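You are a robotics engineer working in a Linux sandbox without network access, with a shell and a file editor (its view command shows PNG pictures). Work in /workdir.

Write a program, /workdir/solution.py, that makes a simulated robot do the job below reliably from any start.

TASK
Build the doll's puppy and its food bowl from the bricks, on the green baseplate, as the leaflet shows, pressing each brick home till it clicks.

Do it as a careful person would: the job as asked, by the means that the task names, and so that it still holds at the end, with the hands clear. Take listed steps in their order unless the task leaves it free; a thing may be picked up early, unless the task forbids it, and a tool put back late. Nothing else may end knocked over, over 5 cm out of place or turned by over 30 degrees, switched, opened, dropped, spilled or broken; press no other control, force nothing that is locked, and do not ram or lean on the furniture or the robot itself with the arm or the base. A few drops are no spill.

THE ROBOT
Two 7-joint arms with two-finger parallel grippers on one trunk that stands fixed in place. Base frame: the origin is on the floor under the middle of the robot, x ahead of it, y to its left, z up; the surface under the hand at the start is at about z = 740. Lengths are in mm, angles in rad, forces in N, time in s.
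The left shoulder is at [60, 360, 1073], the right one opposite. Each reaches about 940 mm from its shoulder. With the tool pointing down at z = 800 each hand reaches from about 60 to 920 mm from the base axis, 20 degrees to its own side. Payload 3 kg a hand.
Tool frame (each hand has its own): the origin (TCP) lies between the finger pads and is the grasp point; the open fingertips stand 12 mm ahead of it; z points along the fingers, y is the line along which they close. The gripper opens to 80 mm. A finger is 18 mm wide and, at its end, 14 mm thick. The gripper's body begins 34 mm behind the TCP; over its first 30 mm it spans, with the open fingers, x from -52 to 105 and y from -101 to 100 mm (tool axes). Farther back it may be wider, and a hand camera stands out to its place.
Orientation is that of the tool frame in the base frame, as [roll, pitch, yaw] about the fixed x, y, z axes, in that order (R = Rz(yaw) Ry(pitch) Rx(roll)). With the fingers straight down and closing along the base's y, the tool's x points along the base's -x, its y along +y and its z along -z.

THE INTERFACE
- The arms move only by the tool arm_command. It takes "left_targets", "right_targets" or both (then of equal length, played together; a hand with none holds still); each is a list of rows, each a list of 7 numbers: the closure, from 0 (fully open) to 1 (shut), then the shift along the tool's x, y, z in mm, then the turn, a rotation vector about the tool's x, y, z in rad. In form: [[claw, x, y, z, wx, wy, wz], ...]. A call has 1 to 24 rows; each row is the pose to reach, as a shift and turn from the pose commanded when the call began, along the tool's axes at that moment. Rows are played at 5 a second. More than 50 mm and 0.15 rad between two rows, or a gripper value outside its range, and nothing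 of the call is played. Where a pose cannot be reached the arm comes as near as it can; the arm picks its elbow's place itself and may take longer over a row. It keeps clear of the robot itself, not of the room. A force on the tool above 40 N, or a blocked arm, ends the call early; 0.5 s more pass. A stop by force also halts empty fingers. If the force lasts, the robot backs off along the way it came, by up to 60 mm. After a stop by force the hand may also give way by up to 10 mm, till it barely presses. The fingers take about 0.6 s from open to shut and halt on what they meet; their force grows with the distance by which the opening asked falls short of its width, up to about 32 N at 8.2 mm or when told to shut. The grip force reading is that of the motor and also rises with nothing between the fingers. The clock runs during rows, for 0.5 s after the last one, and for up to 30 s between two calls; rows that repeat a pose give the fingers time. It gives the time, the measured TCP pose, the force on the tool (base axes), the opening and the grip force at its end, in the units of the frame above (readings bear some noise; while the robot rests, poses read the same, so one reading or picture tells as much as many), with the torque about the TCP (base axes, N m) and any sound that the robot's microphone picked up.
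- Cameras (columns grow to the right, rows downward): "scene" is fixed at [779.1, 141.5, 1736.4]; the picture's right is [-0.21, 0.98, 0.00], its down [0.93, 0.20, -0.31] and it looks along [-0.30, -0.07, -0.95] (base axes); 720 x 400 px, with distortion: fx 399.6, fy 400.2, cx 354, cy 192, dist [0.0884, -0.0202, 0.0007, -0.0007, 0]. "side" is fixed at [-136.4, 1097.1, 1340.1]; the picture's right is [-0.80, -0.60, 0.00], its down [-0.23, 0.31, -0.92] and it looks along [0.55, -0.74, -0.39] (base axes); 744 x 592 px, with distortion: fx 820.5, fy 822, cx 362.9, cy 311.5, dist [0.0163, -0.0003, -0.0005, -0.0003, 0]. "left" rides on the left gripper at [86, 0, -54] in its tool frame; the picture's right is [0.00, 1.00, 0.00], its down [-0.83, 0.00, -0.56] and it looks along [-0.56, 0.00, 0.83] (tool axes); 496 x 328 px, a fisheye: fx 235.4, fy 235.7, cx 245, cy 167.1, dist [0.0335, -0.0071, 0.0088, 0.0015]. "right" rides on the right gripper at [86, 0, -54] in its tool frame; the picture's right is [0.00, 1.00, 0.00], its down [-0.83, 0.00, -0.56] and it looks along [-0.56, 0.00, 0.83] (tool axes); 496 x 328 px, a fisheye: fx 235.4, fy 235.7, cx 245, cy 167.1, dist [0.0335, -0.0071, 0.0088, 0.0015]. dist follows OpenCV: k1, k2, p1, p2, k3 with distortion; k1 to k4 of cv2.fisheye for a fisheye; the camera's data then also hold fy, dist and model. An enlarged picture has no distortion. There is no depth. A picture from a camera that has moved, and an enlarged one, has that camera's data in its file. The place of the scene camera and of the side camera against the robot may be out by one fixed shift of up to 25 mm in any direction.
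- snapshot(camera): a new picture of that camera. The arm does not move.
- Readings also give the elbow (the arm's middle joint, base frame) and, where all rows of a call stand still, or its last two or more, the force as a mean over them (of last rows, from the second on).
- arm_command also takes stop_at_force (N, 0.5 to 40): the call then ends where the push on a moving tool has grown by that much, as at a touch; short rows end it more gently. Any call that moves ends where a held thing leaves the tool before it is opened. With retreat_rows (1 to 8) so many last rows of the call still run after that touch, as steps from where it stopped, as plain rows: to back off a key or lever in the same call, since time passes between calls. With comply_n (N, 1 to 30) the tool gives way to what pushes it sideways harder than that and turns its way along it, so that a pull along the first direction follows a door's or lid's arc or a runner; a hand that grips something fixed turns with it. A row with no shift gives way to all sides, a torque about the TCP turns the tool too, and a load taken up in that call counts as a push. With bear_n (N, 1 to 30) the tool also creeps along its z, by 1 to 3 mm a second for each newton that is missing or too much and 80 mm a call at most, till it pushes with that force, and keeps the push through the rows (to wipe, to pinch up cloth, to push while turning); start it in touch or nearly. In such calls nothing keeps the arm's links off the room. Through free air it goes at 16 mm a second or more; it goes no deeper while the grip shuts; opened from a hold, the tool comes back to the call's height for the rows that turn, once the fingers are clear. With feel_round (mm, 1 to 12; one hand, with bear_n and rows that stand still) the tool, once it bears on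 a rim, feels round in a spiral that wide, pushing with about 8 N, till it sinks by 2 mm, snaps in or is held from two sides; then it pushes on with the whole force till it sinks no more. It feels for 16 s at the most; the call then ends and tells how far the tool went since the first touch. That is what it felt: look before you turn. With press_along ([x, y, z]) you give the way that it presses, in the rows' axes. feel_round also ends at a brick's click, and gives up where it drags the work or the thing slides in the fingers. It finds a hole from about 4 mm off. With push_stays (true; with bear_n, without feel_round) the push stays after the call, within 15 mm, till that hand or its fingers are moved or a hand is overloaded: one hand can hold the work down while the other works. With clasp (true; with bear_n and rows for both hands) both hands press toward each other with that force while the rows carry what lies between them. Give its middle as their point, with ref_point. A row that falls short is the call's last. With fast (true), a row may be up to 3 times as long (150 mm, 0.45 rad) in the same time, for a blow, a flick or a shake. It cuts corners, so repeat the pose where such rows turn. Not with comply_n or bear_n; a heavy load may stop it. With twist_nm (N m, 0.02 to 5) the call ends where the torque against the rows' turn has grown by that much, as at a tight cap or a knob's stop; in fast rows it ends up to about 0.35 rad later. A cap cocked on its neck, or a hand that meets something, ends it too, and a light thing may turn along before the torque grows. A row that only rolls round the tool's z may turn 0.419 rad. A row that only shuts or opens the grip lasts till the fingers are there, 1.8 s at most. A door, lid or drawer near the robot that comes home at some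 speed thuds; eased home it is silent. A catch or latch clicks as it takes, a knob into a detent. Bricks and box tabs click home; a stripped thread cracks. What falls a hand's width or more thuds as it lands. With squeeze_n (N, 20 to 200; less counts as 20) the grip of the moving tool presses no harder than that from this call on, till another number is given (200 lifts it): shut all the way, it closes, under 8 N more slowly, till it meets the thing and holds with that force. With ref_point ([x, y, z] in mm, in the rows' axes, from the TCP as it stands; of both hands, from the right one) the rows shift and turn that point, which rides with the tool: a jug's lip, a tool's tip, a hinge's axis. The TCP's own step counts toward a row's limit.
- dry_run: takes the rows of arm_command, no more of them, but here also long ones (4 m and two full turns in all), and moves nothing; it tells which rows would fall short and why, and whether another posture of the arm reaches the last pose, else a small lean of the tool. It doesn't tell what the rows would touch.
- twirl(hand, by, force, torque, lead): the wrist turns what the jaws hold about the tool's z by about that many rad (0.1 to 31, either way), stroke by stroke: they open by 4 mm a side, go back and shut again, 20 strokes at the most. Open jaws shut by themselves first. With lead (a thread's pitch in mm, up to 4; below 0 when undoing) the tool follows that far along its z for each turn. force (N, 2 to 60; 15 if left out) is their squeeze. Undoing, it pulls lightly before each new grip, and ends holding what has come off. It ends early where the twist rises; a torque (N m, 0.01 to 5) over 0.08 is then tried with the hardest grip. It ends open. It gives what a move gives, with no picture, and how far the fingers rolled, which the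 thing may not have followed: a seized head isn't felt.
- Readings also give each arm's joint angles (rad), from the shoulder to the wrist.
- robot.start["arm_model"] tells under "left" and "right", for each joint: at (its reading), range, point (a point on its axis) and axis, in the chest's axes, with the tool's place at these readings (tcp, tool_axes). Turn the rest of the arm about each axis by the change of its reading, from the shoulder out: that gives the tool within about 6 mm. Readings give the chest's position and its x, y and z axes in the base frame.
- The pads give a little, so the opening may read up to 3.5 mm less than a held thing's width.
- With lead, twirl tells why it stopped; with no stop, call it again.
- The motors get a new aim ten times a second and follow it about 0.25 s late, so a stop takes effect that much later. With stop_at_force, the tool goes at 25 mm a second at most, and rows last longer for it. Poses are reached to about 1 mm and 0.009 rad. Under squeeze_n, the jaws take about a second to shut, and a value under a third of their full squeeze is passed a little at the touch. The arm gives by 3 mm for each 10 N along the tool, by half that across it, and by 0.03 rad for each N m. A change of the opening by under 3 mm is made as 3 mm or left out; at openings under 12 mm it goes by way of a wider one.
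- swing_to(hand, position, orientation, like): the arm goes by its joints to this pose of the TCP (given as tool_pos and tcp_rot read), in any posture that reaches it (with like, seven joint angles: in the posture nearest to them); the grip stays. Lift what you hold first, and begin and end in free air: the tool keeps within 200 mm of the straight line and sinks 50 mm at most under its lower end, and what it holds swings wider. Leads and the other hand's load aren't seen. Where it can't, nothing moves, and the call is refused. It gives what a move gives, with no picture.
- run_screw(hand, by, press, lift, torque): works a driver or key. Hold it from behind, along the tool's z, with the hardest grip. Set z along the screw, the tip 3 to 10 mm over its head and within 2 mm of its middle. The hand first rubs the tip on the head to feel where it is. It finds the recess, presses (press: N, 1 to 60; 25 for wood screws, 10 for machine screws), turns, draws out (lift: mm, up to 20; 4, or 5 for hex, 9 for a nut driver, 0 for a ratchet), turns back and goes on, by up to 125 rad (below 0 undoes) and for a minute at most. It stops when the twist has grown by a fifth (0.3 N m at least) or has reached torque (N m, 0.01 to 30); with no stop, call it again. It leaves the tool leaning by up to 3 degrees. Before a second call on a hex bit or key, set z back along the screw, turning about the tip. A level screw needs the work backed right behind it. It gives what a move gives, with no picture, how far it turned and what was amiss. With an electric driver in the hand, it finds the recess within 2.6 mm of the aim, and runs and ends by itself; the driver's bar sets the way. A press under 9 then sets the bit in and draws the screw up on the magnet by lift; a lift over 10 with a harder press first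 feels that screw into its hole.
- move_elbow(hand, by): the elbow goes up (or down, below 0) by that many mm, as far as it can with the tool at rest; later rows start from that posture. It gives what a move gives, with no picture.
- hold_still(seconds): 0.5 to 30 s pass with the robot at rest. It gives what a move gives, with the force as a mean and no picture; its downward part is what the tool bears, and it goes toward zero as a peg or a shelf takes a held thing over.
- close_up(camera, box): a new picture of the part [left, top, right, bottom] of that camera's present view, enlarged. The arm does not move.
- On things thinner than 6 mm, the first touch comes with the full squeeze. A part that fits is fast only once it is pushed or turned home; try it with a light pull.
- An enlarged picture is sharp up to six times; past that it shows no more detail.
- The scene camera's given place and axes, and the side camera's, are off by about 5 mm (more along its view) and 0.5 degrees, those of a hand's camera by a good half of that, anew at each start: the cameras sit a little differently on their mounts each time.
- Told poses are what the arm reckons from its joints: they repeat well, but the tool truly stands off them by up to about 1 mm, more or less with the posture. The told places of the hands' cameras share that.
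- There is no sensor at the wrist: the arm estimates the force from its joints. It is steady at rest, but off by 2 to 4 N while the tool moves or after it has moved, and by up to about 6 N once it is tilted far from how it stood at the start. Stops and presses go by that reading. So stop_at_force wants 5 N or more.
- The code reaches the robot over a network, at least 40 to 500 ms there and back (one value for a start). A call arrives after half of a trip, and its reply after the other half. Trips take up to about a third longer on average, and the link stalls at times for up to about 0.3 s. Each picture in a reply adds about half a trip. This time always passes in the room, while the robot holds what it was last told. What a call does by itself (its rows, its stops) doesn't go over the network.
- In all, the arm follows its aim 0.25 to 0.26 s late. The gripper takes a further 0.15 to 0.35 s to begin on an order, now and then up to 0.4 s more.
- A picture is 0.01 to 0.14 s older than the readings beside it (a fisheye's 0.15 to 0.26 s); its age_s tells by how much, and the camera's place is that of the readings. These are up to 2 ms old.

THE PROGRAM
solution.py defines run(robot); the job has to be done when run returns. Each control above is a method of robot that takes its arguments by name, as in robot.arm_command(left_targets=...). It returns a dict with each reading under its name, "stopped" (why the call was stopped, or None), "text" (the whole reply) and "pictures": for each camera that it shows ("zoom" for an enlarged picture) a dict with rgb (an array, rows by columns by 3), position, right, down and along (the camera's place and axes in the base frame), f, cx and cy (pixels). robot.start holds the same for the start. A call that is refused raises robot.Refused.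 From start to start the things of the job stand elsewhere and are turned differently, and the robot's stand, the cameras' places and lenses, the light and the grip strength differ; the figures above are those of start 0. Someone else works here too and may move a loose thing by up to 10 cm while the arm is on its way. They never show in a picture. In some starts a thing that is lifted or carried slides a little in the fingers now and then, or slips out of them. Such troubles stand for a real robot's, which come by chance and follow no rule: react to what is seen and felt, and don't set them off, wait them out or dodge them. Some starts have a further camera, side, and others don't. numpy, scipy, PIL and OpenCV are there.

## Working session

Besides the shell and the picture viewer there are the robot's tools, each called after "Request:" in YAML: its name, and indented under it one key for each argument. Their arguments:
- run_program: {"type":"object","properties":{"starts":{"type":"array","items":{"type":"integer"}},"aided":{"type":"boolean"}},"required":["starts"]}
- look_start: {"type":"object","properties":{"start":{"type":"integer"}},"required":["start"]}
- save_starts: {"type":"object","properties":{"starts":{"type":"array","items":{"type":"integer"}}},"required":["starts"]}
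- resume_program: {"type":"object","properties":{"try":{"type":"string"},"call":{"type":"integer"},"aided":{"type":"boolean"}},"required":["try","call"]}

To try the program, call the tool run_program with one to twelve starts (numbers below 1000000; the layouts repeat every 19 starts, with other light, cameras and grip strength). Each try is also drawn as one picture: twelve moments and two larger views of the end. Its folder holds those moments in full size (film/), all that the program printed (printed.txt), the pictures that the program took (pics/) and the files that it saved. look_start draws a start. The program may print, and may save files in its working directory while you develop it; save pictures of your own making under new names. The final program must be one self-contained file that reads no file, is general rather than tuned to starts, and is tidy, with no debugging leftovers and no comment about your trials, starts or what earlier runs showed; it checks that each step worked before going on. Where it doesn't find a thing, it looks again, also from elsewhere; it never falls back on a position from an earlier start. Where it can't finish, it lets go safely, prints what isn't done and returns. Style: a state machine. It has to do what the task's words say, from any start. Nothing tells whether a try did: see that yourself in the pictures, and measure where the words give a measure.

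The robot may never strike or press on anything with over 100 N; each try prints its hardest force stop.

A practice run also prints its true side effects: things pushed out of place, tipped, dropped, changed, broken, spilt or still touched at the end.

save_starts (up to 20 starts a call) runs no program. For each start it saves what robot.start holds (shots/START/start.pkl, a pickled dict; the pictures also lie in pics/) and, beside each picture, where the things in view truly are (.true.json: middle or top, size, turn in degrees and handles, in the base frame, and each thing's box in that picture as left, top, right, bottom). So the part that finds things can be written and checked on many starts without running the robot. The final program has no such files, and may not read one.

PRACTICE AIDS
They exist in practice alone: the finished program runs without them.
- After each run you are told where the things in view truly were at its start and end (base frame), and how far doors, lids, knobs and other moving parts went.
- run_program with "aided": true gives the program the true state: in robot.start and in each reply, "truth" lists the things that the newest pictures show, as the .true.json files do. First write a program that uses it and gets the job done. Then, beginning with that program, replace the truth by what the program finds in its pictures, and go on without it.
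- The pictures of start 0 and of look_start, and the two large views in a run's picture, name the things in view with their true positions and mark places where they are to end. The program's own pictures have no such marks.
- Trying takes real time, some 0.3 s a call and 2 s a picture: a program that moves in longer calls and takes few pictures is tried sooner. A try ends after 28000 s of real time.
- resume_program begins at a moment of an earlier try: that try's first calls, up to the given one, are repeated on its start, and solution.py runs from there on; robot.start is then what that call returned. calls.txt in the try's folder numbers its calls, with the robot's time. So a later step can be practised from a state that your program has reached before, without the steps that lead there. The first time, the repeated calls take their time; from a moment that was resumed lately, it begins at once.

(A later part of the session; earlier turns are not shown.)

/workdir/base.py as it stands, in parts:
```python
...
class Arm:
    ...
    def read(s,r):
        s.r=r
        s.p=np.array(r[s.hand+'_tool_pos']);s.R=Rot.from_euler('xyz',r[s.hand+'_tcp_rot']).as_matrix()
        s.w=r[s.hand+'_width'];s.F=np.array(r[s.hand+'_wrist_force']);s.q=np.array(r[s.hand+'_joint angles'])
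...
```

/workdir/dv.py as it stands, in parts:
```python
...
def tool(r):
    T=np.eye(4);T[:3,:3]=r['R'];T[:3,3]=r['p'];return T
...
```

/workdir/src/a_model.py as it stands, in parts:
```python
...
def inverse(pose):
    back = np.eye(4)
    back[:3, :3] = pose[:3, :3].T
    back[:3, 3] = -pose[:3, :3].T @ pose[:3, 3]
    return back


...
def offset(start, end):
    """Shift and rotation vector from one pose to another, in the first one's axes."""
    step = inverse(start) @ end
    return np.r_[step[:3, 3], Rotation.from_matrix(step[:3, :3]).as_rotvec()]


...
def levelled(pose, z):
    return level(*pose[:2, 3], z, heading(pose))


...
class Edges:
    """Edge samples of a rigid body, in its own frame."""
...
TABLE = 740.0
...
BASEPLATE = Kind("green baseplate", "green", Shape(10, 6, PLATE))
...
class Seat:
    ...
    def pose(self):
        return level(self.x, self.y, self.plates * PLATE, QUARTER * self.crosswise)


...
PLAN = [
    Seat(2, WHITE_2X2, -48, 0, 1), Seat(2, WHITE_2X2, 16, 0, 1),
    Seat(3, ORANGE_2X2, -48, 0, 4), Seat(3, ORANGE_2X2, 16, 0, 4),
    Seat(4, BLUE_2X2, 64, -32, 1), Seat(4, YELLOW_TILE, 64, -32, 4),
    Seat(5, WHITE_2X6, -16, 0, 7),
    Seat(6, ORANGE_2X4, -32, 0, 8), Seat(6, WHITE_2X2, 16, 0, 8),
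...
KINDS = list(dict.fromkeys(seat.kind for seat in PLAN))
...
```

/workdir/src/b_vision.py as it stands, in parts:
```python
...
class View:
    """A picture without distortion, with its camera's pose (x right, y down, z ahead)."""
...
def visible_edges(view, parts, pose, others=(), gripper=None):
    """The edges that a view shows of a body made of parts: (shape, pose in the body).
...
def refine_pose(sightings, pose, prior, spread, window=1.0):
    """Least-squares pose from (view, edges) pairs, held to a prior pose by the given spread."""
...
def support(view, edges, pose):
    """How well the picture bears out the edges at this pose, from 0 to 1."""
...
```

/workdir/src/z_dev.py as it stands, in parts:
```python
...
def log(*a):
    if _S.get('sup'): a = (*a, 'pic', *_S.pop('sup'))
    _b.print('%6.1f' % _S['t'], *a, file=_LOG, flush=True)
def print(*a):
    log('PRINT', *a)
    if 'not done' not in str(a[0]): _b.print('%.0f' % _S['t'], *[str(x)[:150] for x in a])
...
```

```bash
cd /workdir && cat > ev.py <<'EOF'
import sys,re,numpy as np
# touch statistics: one line per attempt
def vec(l): return np.array(re.findall(r'-?\d+\.?\d*',l[l.index('[')+1:l.index(']')]),float)
for run in sys.argv[1:]:
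    L=open(f'runs/{run}/log.txt').read().split('\n');out=None
    for l in L:
        if 'ALIGNED' in l:
            if out: print(out)
            e=vec(l);out='%2s (%5.2f %5.2f %4.1f y%3.0f)'%(l.split('ALIGNED')[1].split()[0],*e[:3],e[5])
        elif out and 'SUNK' in l:
            e=vec(l);out+=' >(%.1f %.1f %.1f)%s'%(*e[:3],' CLICK' if 'clicks 0' not in l else '')
        elif out and 'sight err' in l:
            e=vec(l);out+='=[%.1f %.1f %.1f]'%(*e[:3],)
        elif out and ('CHOOSE' in l or 'RECOVER' in l or ' ALIGN ' in l): print(out);out=None
EOF
python3 ev.py 012_start2; grep -n -B22 -A3 "PRINT verify" runs/012_start2/log.txt | cut -c1-200
```

```text
 0 ( 0.69  0.06  6.0 y  4) >(0.4 0.1 4.7)=[0.8 0.0 4.0] >(0.1 1.2 4.0)=[0.8 0.1 3.9] >(1.7 -0.7 5.7)=[0.7 0.7 6.0]
 0 ( 0.09 -0.11  5.7 y  3) >(-0.2 -0.1 3.9)=[0.1 -0.1 3.9] >(-0.4 0.9 3.8)=[0.1 -0.1 3.9] >(1.2 -1.5 5.4)=[0.3 -0.7 5.0]
 0 ( 0.01  0.22  6.0 y  3) >(-0.1 0.2 3.5)=[-0.1 0.6 3.5] >(-0.7 1.7 2.4)=[-0.1 0.8 2.7] >(-0.2 0.9 2.4)=[-0.1 0.7 2.5] >(-0.3 0.9 0.1) CLICK
 1 (-0.11 -0.06  6.1 y  5) >(-0.0 -0.2 3.6)=[-0.4 0.3 3.7] >(-0.9 1.1 3.0)=[-0.7 -0.0 2.9] >(-0.7 -0.0 2.4)=[-0.7 0.0 2.4] >(-0.6 -0.0 -0.1) CLICK
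 2 ( 0.08  0.26  5.1 y -3) >(-0.4 0.1 3.9)=[-0.5 -0.1 4.0] >(-0.2 0.9 2.8)=[0.1 0.3 2.9] >(0.1 0.3 2.6)=[0.0 0.3 2.7] >(0.1 0.2 -0.0)=[0.0 0.7 0.1]
 3 (-0.24  0.29  5.7 y  3) >(-0.1 0.4 3.7)=[-0.2 0.1 3.9] >(-0.2 0.2 3.7)=[-0.1 0.2 3.7] >(0.5 -0.5 5.2)=[-0.1 -0.3 4.3]
 3 (-0.49 -0.35  5.9 y  1) >(-0.2 -0.3 3.5)=[-0.4 -0.8 4.4] >(-0.9 -0.1 2.8)=[-0.0 -1.1 2.7] >(-0.1 -1.1 2.4)=[-0.0 -1.0 2.5] >(0.1 -0.9 -0.4) CLICK
 4 (-0.02  0.01  6.1 y  2) >(-0.0 -0.2 3.5)=[-0.0 0.0 3.6] >(0.5 0.8 3.8)=[0.1 0.1 3.8] >(-0.3 -0.5 5.9)=[-0.3 -0.4 5.8]
 4 ( 0.17  0.26  5.9 y  2) >(0.3 0.2 3.9)=[0.3 0.4 3.9] >(0.8 1.1 4.0)=[0.5 0.8 4.0] >(-0.8 -0.3 5.9)=[-0.4 -0.5 5.9]
 4 ( 0.28  0.09  5.0 y  1) >(-0.8 -0.1 4.3)=[-0.8 -0.1 4.2] >(0.2 1.1 3.8)=[-0.6 0.2 3.9] >(-1.2 -0.9 5.3)=[-1.3 -1.0 5.4]
 4 (-0.49  0.12  6.3 y -1) >(0.0 0.5 4.0)=[-0.2 0.4 3.9] >(-0.0 0.8 3.5)=[-0.2 0.5 3.8] >(-0.3 0.0 6.1)=[-0.4 -0.1 5.8]
 4 ( 0.00  0.07  6.1 y -3) >(0.2 0.5 3.9)=[0.0 0.2 4.0] >(0.7 0.9 4.0)=[0.2 0.3 4.0] >(-0.5 -0.7 6.3)=[-0.4 -0.7 6.2]
 4 (-0.24  0.22  5.5 y -5) >(-0.1 0.2 3.6)=[-0.4 -0.3 3.8] >(-0.1 0.1 3.8)=[-0.3 -0.2 3.9] >(-1.0 -1.5 5.9)=[0.4 0.1 4.7]
 4 ( 0.22 -0.14  5.6 y  3) >(-0.1 0.3 3.4)=[0.2 -0.6 3.4] >(0.5 -0.2 1.9)=[0.1 -0.9 2.7] >(0.2 -0.7 2.4)=[0.1 -0.8 2.6] >(0.5 -0.3 1.0)=[0.1 -0.8 1.3] >(-0.8 -2.2 7.0)=[-0.9 -2.8 6.8]
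 4 (-0.10  0.26  6.3 y -0) >(0.0 0.1 3.4)=[0.2 -0.2 2.0] >(0.5 0.2 -0.2)=[-0.0 -1.0 1.0]
 5 (-0.33  0.19  6.2 y  2) >(-0.7 0.2 4.1)=[0.1 0.3 4.2] >(0.3 0.9 3.0)=[-0.0 0.6 3.4] >(-0.2 0.7 0.2)=[-0.2 0.6 0.6]
 6 (-0.01  0.11  5.8 y  1) >(-0.1 0.2 3.7)=[-0.1 -0.1 3.8] >(0.2 0.4 3.5)=[-0.1 -0.1 3.5] >(0.2 0.2 3.6) CLICK
432- 386.3 ALIGN (real 472)
433- 388.3    cmd l 2 {'stop_at_force': 8} [720.9, 20.6, 823.9] F [1.6, -0.8, 0.1] w 30.7
434- 388.3    sight err [ 0.77  0.23 25.43  1.97 -3.88 -4.91] held [ 0.19  0.02  0.28  3.91 -2.91 -2.33] seat [-0.01  0.28  0.25  0.37  2.96 -9.54] pic 123:0.77 123:0.75
435- 389.9    cmd l 3 {'stop_at_force': 8} [720.3, 21.3, 808.4] F [0.8, -2.9, 1.2] w 30.7
436- 389.9    sight err [-0.09 -0.67 10.03  0.11 -0.34  1.1 ] held [ 0.18  0.01  0.29  3.54 -2.8  -2.62] seat [ 0.11  0.54  0.16 -0.16  4.54 -8.84] pic 124:0.77 124:0.74
437- 391.2    cmd l 2 {'stop_at_force': 8} [721.2, 21.4, 804.6] F [1.2, -0.8, 0.7] w 30.7
438- 391.2    sight err [-0.32  0.5   6.31 -0.   -2.36  1.07] held [ 0.17  0.02  0.29  3.33 -3.3  -2.79] seat [ 0.23  0.26  0.07 -0.25  6.06 -8.97] pic 125:0.78 125:0.72
439- 392.4    cmd l 2  [720.1, 21.1, 803.6] F [0.8, -1.2, 0.3] w 30.7
440- 393.4    cmd l 2  [720.8, 21.1, 804.1] F [0.4, -2.2, 0.5] w 30.7
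441- 393.4    ALIGNED 6 [-0.01  0.11  5.82 -0.   -2.36  1.07]
442- 393.4 PRESS (real 481)
443- 394.7    cmd l 3  [720.9, 21.2, 802.0] F [-0.6, -2.0, 1.8] w 30.7
444- 394.7    SUNK 2.5 [-0.1   0.21  3.72 -0.   -2.36  1.07] clicks 0
445- 394.7    sight err [-0.1  -0.12  3.8  -0.46 -2.59 -1.45] held [ 0.19  0.02  0.28  2.93 -3.14 -2.83] seat [ 0.24  0.59 -0.02 -0.19  6.45 -6.49] pic 126:0.77 126:0.71
446- 396.3    cmd l 4  [721.4, 20.9, 801.7] F [-2.7, -0.4, 8.8] w 30.7
447- 396.3    SUNK 4.8 [ 0.23  0.4   3.51  1.54 -4.59 -1.45] clicks 0
448- 396.3    sight err [-0.13 -0.11  3.51  1.74 -5.06 -1.36] held [ 0.19  0.01  0.28  3.15 -3.27 -2.7 ] seat [ 0.61  1.1  -0.03 -0.16  6.79 -6.46] pic 127:0.77 127:0.71
449- 397.7    cmd l 3  [721.7, 20.6, 801.8] F [-3.9, -1.1, 12.2] w 30.7 heard: click
450- 397.7    SUNK 2.5 [ 0.17  0.19  3.61  1.75 -5.06 -3.36] clicks 1
451- 397.7 VERIFY (real 491)
452- 399.8    cmd l 1  [721.6, 20.7, 801.8] F [0.4, -1.9, 0.0] w 38.6
453- 401.4    cmd l 5  [721.6, 20.9, 835.7] F [1.5, -1.2, -2.3] w 38.6
454: 401.4 PRINT verify: the white 2x6 plate does not sit on its seat pic 128:0.66 128:0.44
455- 401.4 RECOVER (real 497)
456- 404.0    cmd l 1  [721.6, 20.9, 835.6] F [1.4, -1.2, -2.2] w 46.8
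457- 405.0    cmd l 2  [721.7, 20.9, 870.2] F [0.9, -1.3, -1.0] w 46.8
```

```bash
cd /workdir && cat show.py; grep -E "JOB|SUNK|sight err|heard" -B1 runs/012_start2/log.txt | grep -v "^--" | awk '/JOB/{n++} n==5||n==6' | grep -E "JOB|SUNK|sight|cmd" | cut -c1-175 | tail -62
```

```text
import pickle,sys,glob,cv2,numpy as np
d=glob.glob('/workdir/runs/'+sys.argv[1]+'*')[0]
R=pickle.load(open(d+'/rec.pkl','rb'))['rec']
ims=[]
k=float(sys.argv[2])
for a in sys.argv[3:]:
    raw=a.endswith('r');r=R[int(a.rstrip('r'))];im=cv2.imdecode(r['jpg'],1)
    im=cv2.convertScaleAbs(cv2.resize(im,None,fx=k,fy=k,interpolation=cv2.INTER_CUBIC),alpha=1.2)
    fits=r['fits'] if r['state']!='fetch' else sorted(r['fits'],key=lambda f:-f[0])[:1]
    for n,(s,px,p) in enumerate([] if raw else fits):
        for u in px.astype(float): cv2.circle(im,tuple(int(round(((x+.5)*k-.5)*16)) for x in u),12,[(0,255,255),(255,0,255),(0,255,0),(255,255,0)][n%4],-1,cv2.LINE_AA,4)
    cv2.putText(im,'%s %s '%(a,r['state'])+' '.join('%.2f'%f[0] for f in fits),(4,16),0,.55,(255,255,0),1,cv2.LINE_AA);ims.append(im)
cols=min(len(ims),int(2000//(496*k)))
h=max(i.shape[0] for i in ims);w=max(i.shape[1] for i in ims)
o=np.zeros((h*((len(ims)+cols-1)//cols),w*cols,3),np.uint8)
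for n,i in enumerate(ims): o[h*(n//cols):h*(n//cols)+i.shape[0],w*(n%cols):w*(n%cols)+i.shape[1]]=i
cv2.imwrite('/workdir/v/m.png',o[...,::-1])
 282.6    SUNK 4.8 [-0.02  0.81  3.47 -0.83 -0.17  0.16] clicks 0
 282.6    sight err [-0.19  0.5   3.83 -0.49 -0.27 -1.65] held [ 0.    0.53  0.24 -3.8   2.81 -2.74] seat [1.44 3.21 0.52 3.68 2.69 2.65] pic 94:0.80 94:0.74
 284.4    cmd l 5  [683.6, -57.0, 771.3] F [0.9, -1.3, 0.2] w 31.0
 284.4    SUNK -7.8 [-0.3   0.04  6.13  1.51 -0.27 -1.65] clicks 0
 284.4    sight err [-0.4  -0.13  5.78  1.11 -0.41 -2.99] held [ 0.01  0.45  0.2  -3.81  2.54 -2.91] seat [1.55 3.31 0.82 4.08 2.56 3.82] pic 95:0.78 95:0.76
 291.0    cmd l 3  [684.2, -57.6, 769.4] F [0.8, -2.2, 0.3] w 31.0
 291.0    SUNK 2.8 [ 0.21  0.46  3.88  1.11 -0.41 -2.99] clicks 0
 291.0    sight err [ 0.01  0.2   3.97  1.57  0.1  -2.32] held [ 0.01  0.48  0.19 -3.35  3.1  -2.62] seat [1.74 3.61 0.72 4.07 2.61 3.45] pic 96:0.79 96:0.76
 292.7    cmd l 4  [684.9, -58.3, 769.4] F [-1.2, -0.2, 8.3] w 31.0
 292.7    SUNK 4.8 [ 0.71  0.86  3.97 -0.43  0.09 -2.33] clicks 0
 292.7    sight err [ 0.16  0.33  3.97 -2.24 -0.29 -4.87] held [-0.01  0.45  0.22 -5.34  3.35 -2.98] seat [2.26 4.11 0.75 3.9  3.24 5.63] pic 97:0.79 97:0.75
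 294.6    cmd l 5  [683.8, -57.6, 771.7] F [0.5, -0.4, -0.4] w 31.0
 294.6    SUNK -7.6 [-0.54 -0.72  6.27 -0.24 -0.29 -4.87] clicks 0
 294.6    sight err [-0.44 -0.68  6.15  1.29 -0.09 -5.47] held [ 0.02  0.43  0.19 -3.56  2.83 -3.23] seat [2.2  4.04 0.84 4.16 2.53 5.98] pic 98:0.75 98:0.77
 301.2    cmd l 3  [684.7, -57.9, 769.2] F [0.7, -1.4, 0.3] w 31.0
 301.2    SUNK 2.3 [-0.13  0.21  3.65  1.29 -0.09 -5.47] clicks 0
 301.2    sight err [-0.38 -0.28  3.8  -0.   -0.07 -4.92] held [-0.01  0.46  0.21 -4.85  3.05 -3.32] seat [2.4  4.56 0.71 4.15 2.72 5.35] pic 99:0.81 99:0.75
 302.9    cmd l 4  [685.1, -58.2, 769.2] F [1.3, -1.4, 7.6] w 31.0
 302.9    SUNK 4.8 [-0.08  0.14  3.8   1.   -0.07 -4.92] clicks 0
 302.9    sight err [-0.32 -0.18  3.86  1.85 -0.43 -6.24] held [-0.02  0.47  0.19 -4.26  3.17 -3.3 ] seat [2.63 4.9  0.64 3.89 3.2  6.69] pic 100:0.80 100:0.75
 304.8    cmd l 5  [683.8, -57.6, 771.2] F [2.1, -1.2, -0.6] w 31.0
 304.8    SUNK -7.1 [-0.96 -1.49  5.86  0.85  1.57 -6.23] clicks 0
 304.8    sight err [ 0.42  0.06  4.71 -0.35 -0.12  3.45] held [-0.01  0.45  0.22 -5.57  3.31 -2.9 ] seat [ 1.27  3.32  1.81  3.76  5.05 -2.59] pic 101:0.77 101:0.45
 308.2    cmd l 3  [684.1, -57.0, 769.9] F [1.2, -0.8, 0.1] w 31.0
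 308.2    SUNK 2.3 [-0.14  0.35  3.41 -0.34 -2.12  3.44] clicks 0
 308.2    sight err [ 0.25 -0.61  3.41 -0.1  -1.31  8.37] held [ 0.    0.47  0.23 -5.1   3.07 -2.96] seat [ 0.9   4.3   1.83  3.99  4.   -7.58] pic 102:0.80 102:0.70
 309.8    cmd l 4  [684.5, -57.2, 768.4] F [0.1, -2.1, 4.1] w 31.0
 309.8    SUNK 4.8 [ 0.47 -0.19  1.91  0.9  -2.49  8.37] clicks 0
 309.8    sight err [ 0.06 -0.88  2.71  2.42 -2.13  1.73] held [-0.01  0.51  0.24 -3.79  3.26 -2.99] seat [ 1.29  5.03  1.04  3.79  3.83 -0.97] pic 103:0.76 103:0.72
 311.3    cmd l 3  [684.7, -57.3, 768.1] F [-1.3, -1.0, 7.6] w 31.0
 311.3    SUNK 2.5 [ 0.16 -0.68  2.41  2.42 -2.13  1.73] clicks 0
 311.3    sight err [ 0.1  -0.8   2.56  1.08 -2.03  1.12] held [-0.01  0.5   0.23 -5.14  3.63 -2.91] seat [ 1.34  5.13  0.88  3.78  4.09 -0.29] pic 104:0.79 104:0.75
 312.7    cmd l 3  [685.2, -57.7, 766.5] F [0.0, 0.6, 9.7] w 31.0
 312.7    SUNK 2.5 [ 0.52 -0.26  0.96  3.08 -3.02  2.12] clicks 0
 312.7    sight err [ 0.09 -0.82  1.26  3.13 -3.51  1.45] held [-0.02  0.44  0.23 -5.37  3.41 -2.98] seat [1.77 5.63 0.58 3.5  4.37 0.32] pic 105:0.77 105:0.75
 315.1    cmd l 8  [683.9, -56.9, 772.2] F [1.0, -1.6, -0.7] w 31.0
 315.1    SUNK -12.1 [-0.76 -2.2   6.96 -1.87 -1.35 -0.56] clicks 0
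 315.1    sight err [-0.9  -2.84  6.77 -1.63 -0.87 -0.21] held [-0.    0.48  0.25 -5.44  3.68 -2.77] seat [1.92 6.31 0.79 3.19 4.15 0.18] pic 106:0.73 106:0.31
 317.6    cmd l 3  [686.8, -57.8, 768.8] F [1.1, -0.8, 0.3] w 31.0
 317.6    SUNK 3.0 [ 0.02  0.05  3.36 -1.63 -2.06 -0.21] clicks 0
 317.6    sight err [ 0.16 -0.25  2.05 -1.1  -3.76  3.43] held [-0.02  0.54  0.28 -5.13  3.81 -2.73] seat [ 1.77  6.66  2.13  2.96  5.99 -3.42] pic 107:0.77 107:0.64
 319.2    cmd l 4  [687.2, -58.1, 766.5] F [-0.4, -0.3, 3.6] w 31.0
 319.2    SUNK 4.8 [ 0.45  0.18 -0.25  0.9  -2.56  3.45] clicks 0
 319.2    sight err [-0.02 -1.01  0.96  1.3  -2.08  0.76] held [-0.01  0.49  0.23 -4.94  3.19 -3.27] seat [ 2.24  7.81  0.88  2.75  4.88 -1.29] pic 108:0.79 108:0.70
 322.0    JOB right yellow 2x2 tile [665.6 -112.7 753.7 | 98.1] seat 5 spot False cost 42 grip 0 w 32 open 47 slack 142
 346.8    cmd r 19  [689.4, -58.0, 816.9] F [0.5, -0.8, 0.8] w 30.7
 346.8    sight err [-0.04  2.21 35.58 14.69  1.   -1.32] held [-0.01  1.55 -1.64  8.55 -0.18 -1.56] seat [-0.43 -0.56  0.39 -4.13 -1.76 -1.19] pic 111:0.65 112:0.74 112:0.67
 348.6    cmd r 3 {'stop_at_force': 8} [687.3, -58.4, 806.7] F [0.9, 0.0, 0.8] w 30.7
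 348.6    sight err [ 0.43 -1.02 25.75 -6.22 -0.46  0.99] held [-0.02  0.74 -1.12 -0.8  -1.17 -0.51] seat [-0.5  -0.5   0.51 -7.58 -2.31 -2.24] pic 113:0.83 113:0.70
 350.2    cmd r 3 {'stop_at_force': 8} [688.0, -58.0, 791.1] F [-0.4, 1.7, 1.4] w 30.7
 350.2    sight err [-0.06 -0.56 10.7   6.18  2.54  2.02] held [-0.1   0.11 -0.56 -0.84 -0.26 -1.05] seat [ -0.53  -0.66   0.53 -10.01  -3.2   -4.01] pic 114:0.88 114:0.67
 351.5    cmd r 2 {'stop_at_force': 8} [688.6, -58.1, 786.2] F [-0.2, 1.5, 1.1] w 30.7
 351.5    sight err [-0.13 -0.7   6.07 -4.76  1.37  1.76] held [-0.13 -0.28 -0.18 -2.43  0.24 -1.26] seat [-0.4  -0.39  0.65 -9.66 -2.75 -2.76] pic 115:0.89 115:0.71
 358.0    cmd r 3  [689.5, -57.5, 784.2] F [0.7, 1.7, 2.6] w 30.7
 358.0    SUNK 2.9 [-0.73  0.21  4.08 -4.77  1.4  -0.42] clicks 0
 358.0    sight err [ 0.05  0.28  4.2  -6.25  1.73  1.72] held [-0.13 -0.48 -0.07 -3.65  0.25 -1.13] seat [-1.18 -0.64  0.64 -9.4  -3.09 -4.77] pic 116:0.93 116:0.70
 359.9    cmd r 4  [690.1, -57.8, 783.0] F [-0.5, -0.5, 10.8] w 30.7
 359.9    SUNK 4.8 [ 0.32  0.93  3.01 -3.26  3.92  1.72] clicks 0
 359.9    sight err [-0.04  0.56  3.43 -5.36  3.17  3.01] held [-0.11 -0.56 -0.04 -4.12  0.03 -0.89] seat [-0.81 -0.35  0.24 -7.77 -2.57 -5.82] pic 117:0.93 117:0.68
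 361.3    cmd r 3  [690.2, -57.6, 779.8] F [0.9, 0.2, 8.6] w 30.7
 361.3    SUNK 2.5 [-0.24  0.65  0.23 -7.36  3.16  3.01] clicks 0
 361.3    sight err [-0.24  0.64  0.58 -9.62  3.11  3.98] held [-0.14 -0.52  0.   -5.24 -0.04 -0.74] seat [-0.84 -0.3  -0.07 -6.63 -2.6  -6.65] pic 118:0.94 118:0.73
```

```bash
cd /workdir && python3 show.py 012_start2 2 100 104
```

```text
(no output)
```

View /workdir/v/m.png

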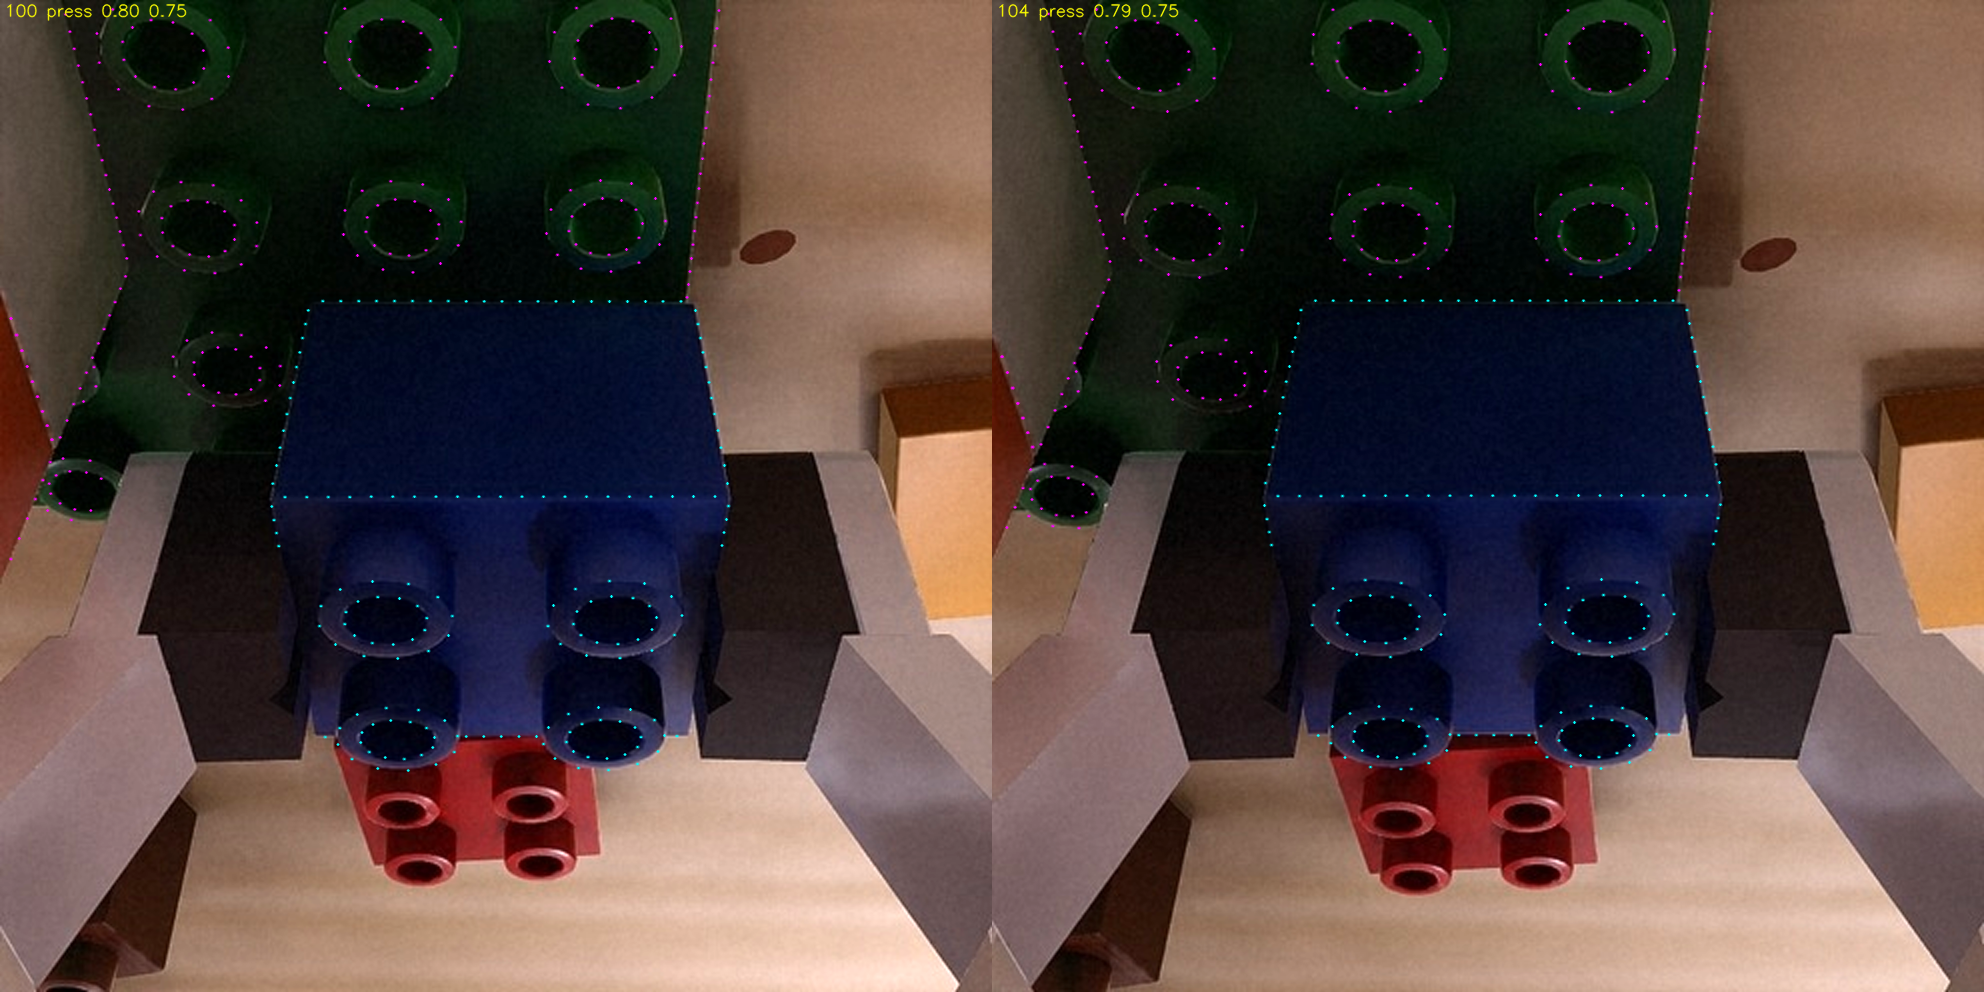

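```bash
cd /workdir && cat dv.py | head -20; cat > b1.py <<'EOF'
import glob,pickle,sys
exec(''.join(open(f).read() for f in sorted(glob.glob('/workdir/src/[a-y]_*.py'))))
np.set_printoptions(precision=2,suppress=True,linewidth=200)
K=np.array([1,1,1,1e3,1e3,1e3])
def load(run): return pickle.load(open(glob.glob(f'/workdir/runs/{run}*')[0]+'/rec.pkl','rb'))['rec']
def view_of(r): return View(cv2.imdecode(r['jpg'],1),r['pose'],r['f'],r['c'])
def intool(tool,seat,held):
    d=tool[:3,:3].T@(held[:3,3]-seat[:3,3]);return d*[1,1,-1]
if __name__=='__main__':
  R=load('012_start2')
  for r in R:
    if r['state']!='press': continue
    seat=PLAN[len(r['built'])];sh=seat.kind.shape;v=view_of(r)
    held=r['fits'][0][2]@r['held'];tg=r['fits'][1][2]
    e=offset(tg,held)
    if e[2]>3.45: continue
    grip=(r['tool'],r['w'])
    parts=[(BASEPLATE.shape,inverse(seat.pose))]+[(PLAN[i].kind.shape,inverse(seat.pose)@PLAN[i].pose) for i in r['built']]
    eh=visible_edges(v,[(sh,np.eye(4))],held,gripper=grip);es=visible_edges(v,parts,tg,[(sh,held)],grip)
    out=[]
    for E,p in((eh,held),(es,tg)):
        for sel in(E.on_stud,~E.on_stud):
            if sel.sum()<10: out.append(np.zeros(3));continue
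            q=p
            for _ in range(3): q=refine_pose([(v,E[sel])],q,q,[5,5,5,1e-4,1e-4,0.02],0.6)
            out.append(intool(r['tool'],p,q))
    print(r['n'],len(r['built']),r['side'][0],intool(r['tool'],tg,held),'held studs/body',out[0],out[1],'seat studs/body',out[2],out[3])
EOF
python3 b1.py
```

```text
import pickle,time,sys,glob
exec(''.join(open(f).read() for f in sorted(glob.glob('/workdir/src/[a-y]_*.py'))))
np.set_printoptions(precision=2,suppress=True,linewidth=200)
def campose(p):
    T=np.eye(4);M=np.stack([p['right'],p['down'],p['along']],1);U,_,V=np.linalg.svd(M);T[:3,:3]=U@V;T[:3,3]=p['position'];return T
def mkview(p,corr=np.eye(4)): return View(p['rgb'],campose(p)@corr,p['f'],(p['cx'],p['cy']))
def tool(r):
    T=np.eye(4);T[:3,:3]=r['R'];T[:3,3]=r['p'];return T
def draw(view,items,k=2,gain=1.3):
    im=cv2.convertScaleAbs(cv2.resize(view.rgb,None,fx=k,fy=k,interpolation=cv2.INTER_CUBIC),alpha=gain)
    for n,(e,pose) in enumerate(items):
        for u in view.project(apply(pose,e.points)):
            cv2.circle(im,tuple(int(round(((x+.5)*k-.5)*16)) for x in u),14,[(0,255,255),(255,0,255),(0,255,0),(255,255,0)][n%4],-1,cv2.LINE_AA,4)
    return im
def save(ims,cols,name='m'):
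    h=max(i.shape[0] for i in ims);w=max(i.shape[1] for i in ims)
    o=np.zeros((h*((len(ims)+cols-1)//cols),w*cols,3),np.uint8)
    for n,i in enumerate(ims): o[h*(n//cols):h*(n//cols)+i.shape[0],w*(n%cols):w*(n%cols)+i.shape[1]]=i
    cv2.imwrite(f'/workdir/v/{name}.png',o[...,::-1])
LC=np.array([(200,170,120),(255,255,255),(255,120,0),(255,230,0),(110,50,10),(220,0,0),(255,100,200),(0,0,255),(0,160,0),(30,30,30),(90,0,90)],np.uint8)
41 0 r [-0.76  0.06  2.74] held studs/body [ 0.17 -0.01  0.05] [ 0.17 -0.04  0.27] seat studs/body [0.02 0.03 0.04] [ 0.   -0.07 -0.03]
42 0 r [-0.68  0.08  2.52] held studs/body [ 0.75 -0.02  0.34] [0.25 0.01 0.37] seat studs/body [0.07 0.03 0.08] [ 0.   -0.04 -0.02]
51 1 r [-1.15 -0.02  2.74] held studs/body [0.07 0.01 0.01] [ 0.07 -0.02  0.1 ] seat studs/body [0.04 0.   0.05] [-1.08 -0.09 -0.49]
52 1 r [-1.14 -0.02  2.24] held studs/body [ 0.04  0.01 -0.01] [ 0.07 -0.01  0.11] seat studs/body [0.04 0.01 0.04] [-0.98 -0.09 -0.46]
61 2 l [-0.3  -0.03  2.92] held studs/body [ 0.91 -0.01  0.44] [0.16 0.08 0.24] seat studs/body [0.11 0.07 0.09] [-0.38 -0.09  0.23]
62 2 l [-0.38 -0.01  2.68] held studs/body [ 0.06 -0.02  0.04] [ 0.02 -0.   -0.02] seat studs/body [0.1  0.06 0.07] [-0.38 -0.09  0.27]
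63 2 l [-0.68 -0.01  0.06] held studs/body [ 0.14 -0.01  0.07] [0.14 0.07 0.08] seat studs/body [0.14 0.08 0.12] [-0.5  -0.12  0.24]
75 3 r [-1.1  -0.05  2.7 ] held studs/body [1.03 0.04 0.52] [ 0.08 -0.06  0.19] seat studs/body [-0.02  0.04 -0.04] [-0.58 -0.17  0.18]
76 3 r [-1.04 -0.04  2.45] held studs/body [0.97 0.02 0.5 ] [-0.08 -0.07  0.09] seat studs/body [-0.03  0.04 -0.05] [-0.6  -0.18  0.21]
102 4 l [-0.59  0.26  3.41] held studs/body [0.08 0.04 0.06] [-0.09 -0.1  -0.12] seat studs/body [-0.14  0.08 -0.19] [-0.21 -0.09  0.37]
103 4 l [-0.87  0.07  2.72] held studs/body [0.09 0.03 0.05] [ 0.01 -0.02 -0.02] seat studs/body [-0.18  0.2  -0.27] [-0.71 -0.29 -0.22]
104 4 l [-0.78  0.11  2.56] held studs/body [0.01 0.04 0.02] [-0.05 -0.06 -0.07] seat studs/body [-0.03  0.2  -0.07] [-0.67 -0.29 -0.06]
105 4 l [-0.81  0.1   1.27] held studs/body [0.14 0.05 0.08] [-0.   -0.12 -0.01] seat studs/body [-0.06  0.19 -0.11] [-0.57 -0.28 -0.08]
107 4 l [-0.24  0.17  2.05] held studs/body [0.03 0.04 0.02] [-0.02 -0.09 -0.04] seat studs/body [0.43 0.25 0.52] [ 0.17 -0.12  0.48]
108 4 l [-1.   -0.02  0.96] held studs/body [0.05 0.04 0.04] [-0.05 -0.11 -0.06] seat studs/body [-0.35  0.09 -0.46] [-0.79 -0.37 -0.33]
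117 5 r [-0.55  0.04  3.43] held studs/body [0. 0. 0.] [-0.    0.06  0.01] seat studs/body [ 1.11 -0.31  0.66] [-0.11  0.07 -0.12]
118 5 r [-0.64  0.24  0.58] held studs/body [0. 0. 0.] [-0.01  0.04 -0.  ] seat studs/body [ 1.03 -0.26  0.61] [-0.17  0.04 -0.19]
```

```bash
cd /workdir && cat > b2.py <<'EOF'
exec(open('b1.py').read().split("if __name__")[0])
def remodel(db=0,ro=4.7,ri=2.9,hs=4.3,dbot=None):
    dbot=db if dbot is None else dbot
    for sh in {k.shape for k in KINDS+[BASEPLATE]}:
        if not hasattr(sh,'e0'): sh.e0=sh.edges
        E=sh.e0;P=E.points.copy();b=~E.on_stud
        for ax in(0,1):
            m=b&(np.abs(np.abs(P[:,ax])-sh.half[ax])<1e-6);P[m,ax]-=np.sign(P[m,ax])*db
        P[b&(np.abs(E.points[:,2]-sh.height)<1e-6),2]-=db;P[b&(np.abs(E.points[:,2])<1e-6),2]+=dbot
        if len(sh.studs):
            s=E.on_stud;c=sh.studs[np.linalg.norm(P[s,None,:2]-sh.studs,axis=2).argmin(1)]
            d=P[s,:2]-c;r=np.linalg.norm(d,axis=1,keepdims=True)
            P[s,:2]=c+d/r*np.where(r>4,ro,ri);P[s,2]=sh.height+hs
        sh.new=P
def vis(v,parts,pose,others=(),grip=None):
    # visibility from the nominal model, points from the new one
    for sh,_ in parts:
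        sh.edges=Edges(sh.e0.points,sh.new-sh.e0.points,sh.e0.on_stud)
    A=visible_edges(v,parts,pose,others,grip)
    for sh,_ in parts: sh.edges=sh.e0
    B=visible_edges(v,parts,pose,others,grip)
    return Edges(B.points+A.directions,B.directions,B.on_stud)
def cases(run,ns):
    R=load(run);out=[]
    for n in ns:
        r=R[n];seat=PLAN[len(r['built'])]
        parts=[(BASEPLATE.shape,inverse(seat.pose))]+[(PLAN[i].kind.shape,inverse(seat.pose)@PLAN[i].pose) for i in r['built']]
        tg=r['fits'][1][2];tg=levelled(tg,tg[2,3])
        out.append((r,view_of(r),seat.kind.shape,parts,r['fits'][0][2]@r['held'],tg))
    return out
def ev(C,**k):
    remodel(**k);O=[]
    for r,v,sh,parts,held,tg in C:
        grip=(r['tool'],r['w'])
        eh=vis(v,[(sh,np.eye(4))],held,(),grip);es=vis(v,parts,tg,[(sh,held)],grip)
        h,t=held,tg
        for _ in range(2):
            h=refine_pose([(v,eh)],h,held,[3,3,3,.01,.01,.01],.6);t=refine_pose([(v,es)],t,tg,[3,3,3,.004,.004,.02],.6)
        O.append(np.r_[intool(r['tool'],t,h),support(v,eh[eh.on_stud],h),support(v,eh[~eh.on_stud],h),support(v,es[es.on_stud],t),support(v,es[~es.on_stud],t),intool(r['tool'],held,h)[0],t[2,3]-TABLE-PLAN[len(r['built'])].pose[2,3]])
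    O=np.array(O);np.set_printoptions(precision=3)
    print('%-50s'%k,'bias',O[:,:3].mean(0),'sd %.2f'%O[:,0].std(),'sup',O[:,3:7].mean(0),'dheld,seatz',O[:,7:].mean(0));return O
if __name__=='__main__':
    C=cases('012_start2',[42,52,62,63,76,104,105])
    ev(C)
    for db in(.1,.2,.3): ev(C,db=db)
    for ro in(4.4,4.55,4.85): ev(C,ro=ro)
    for ri in(2.7,3.05,3.2): ev(C,ri=ri)
    for hs in(3.9,4.1,4.5,4.7): ev(C,hs=hs)
EOF
python3 b2.py
```

```text
{}                                                 bias [-0.769  0.04   1.964] sd 0.34 sup [0.764 0.838 0.77  0.748] dheld,seatz [-0.018  0.25 ]
{'db': 0.1}                                        bias [-0.424  0.008  2.14 ] sd 0.34 sup [0.763 0.838 0.78  0.803] dheld,seatz [0.367 0.298]
{'db': 0.2}                                        bias [-0.105 -0.045  2.29 ] sd 0.37 sup [0.758 0.797 0.784 0.804] dheld,seatz [0.73  0.345]
{'db': 0.3}                                        bias [ 0.191 -0.098  2.429] sd 0.40 sup [0.755 0.724 0.781 0.753] dheld,seatz [1.048 0.361]
{'ro': 4.4}                                        bias [-0.706  0.047  2.047] sd 0.32 sup [0.717 0.847 0.7   0.771] dheld,seatz [0.057 0.255]
{'ro': 4.55}                                       bias [-0.72   0.031  2.009] sd 0.29 sup [0.762 0.838 0.762 0.752] dheld,seatz [0.05  0.266]
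{'ro': 4.85}                                       bias [-0.795  0.048  1.943] sd 0.34 sup [0.725 0.845 0.716 0.772] dheld,seatz [-0.035  0.261]
{'ri': 2.7}                                        bias [-0.747  0.058  1.983] sd 0.38 sup [0.726 0.84  0.707 0.777] dheld,seatz [-0.049  0.204]
{'ri': 3.05}                                       bias [-0.667  0.071  2.052] sd 0.34 sup [0.722 0.845 0.718 0.771] dheld,seatz [-0.04   0.159]
{'ri': 3.2}                                        bias [-0.553  0.099  2.094] sd 0.35 sup [0.657 0.848 0.643 0.784] dheld,seatz [-0.055  0.103]
{'hs': 3.9}                                        bias [-0.497  0.045  2.072] sd 0.31 sup [0.767 0.799 0.768 0.725] dheld,seatz [0.209 0.617]
{'hs': 4.1}                                        bias [-0.606  0.045  2.029] sd 0.32 sup [0.762 0.841 0.767 0.751] dheld,seatz [0.119 0.418]
{'hs': 4.5}                                        bias [-0.933  0.039  1.904] sd 0.39 sup [0.75  0.81  0.774 0.698] dheld,seatz [-0.183  0.054]
{'hs': 4.7}                                        bias [-1.312  0.04   1.795] sd 0.42 sup [0.662 0.76  0.778 0.635] dheld,seatz [-0.539 -0.134]
```

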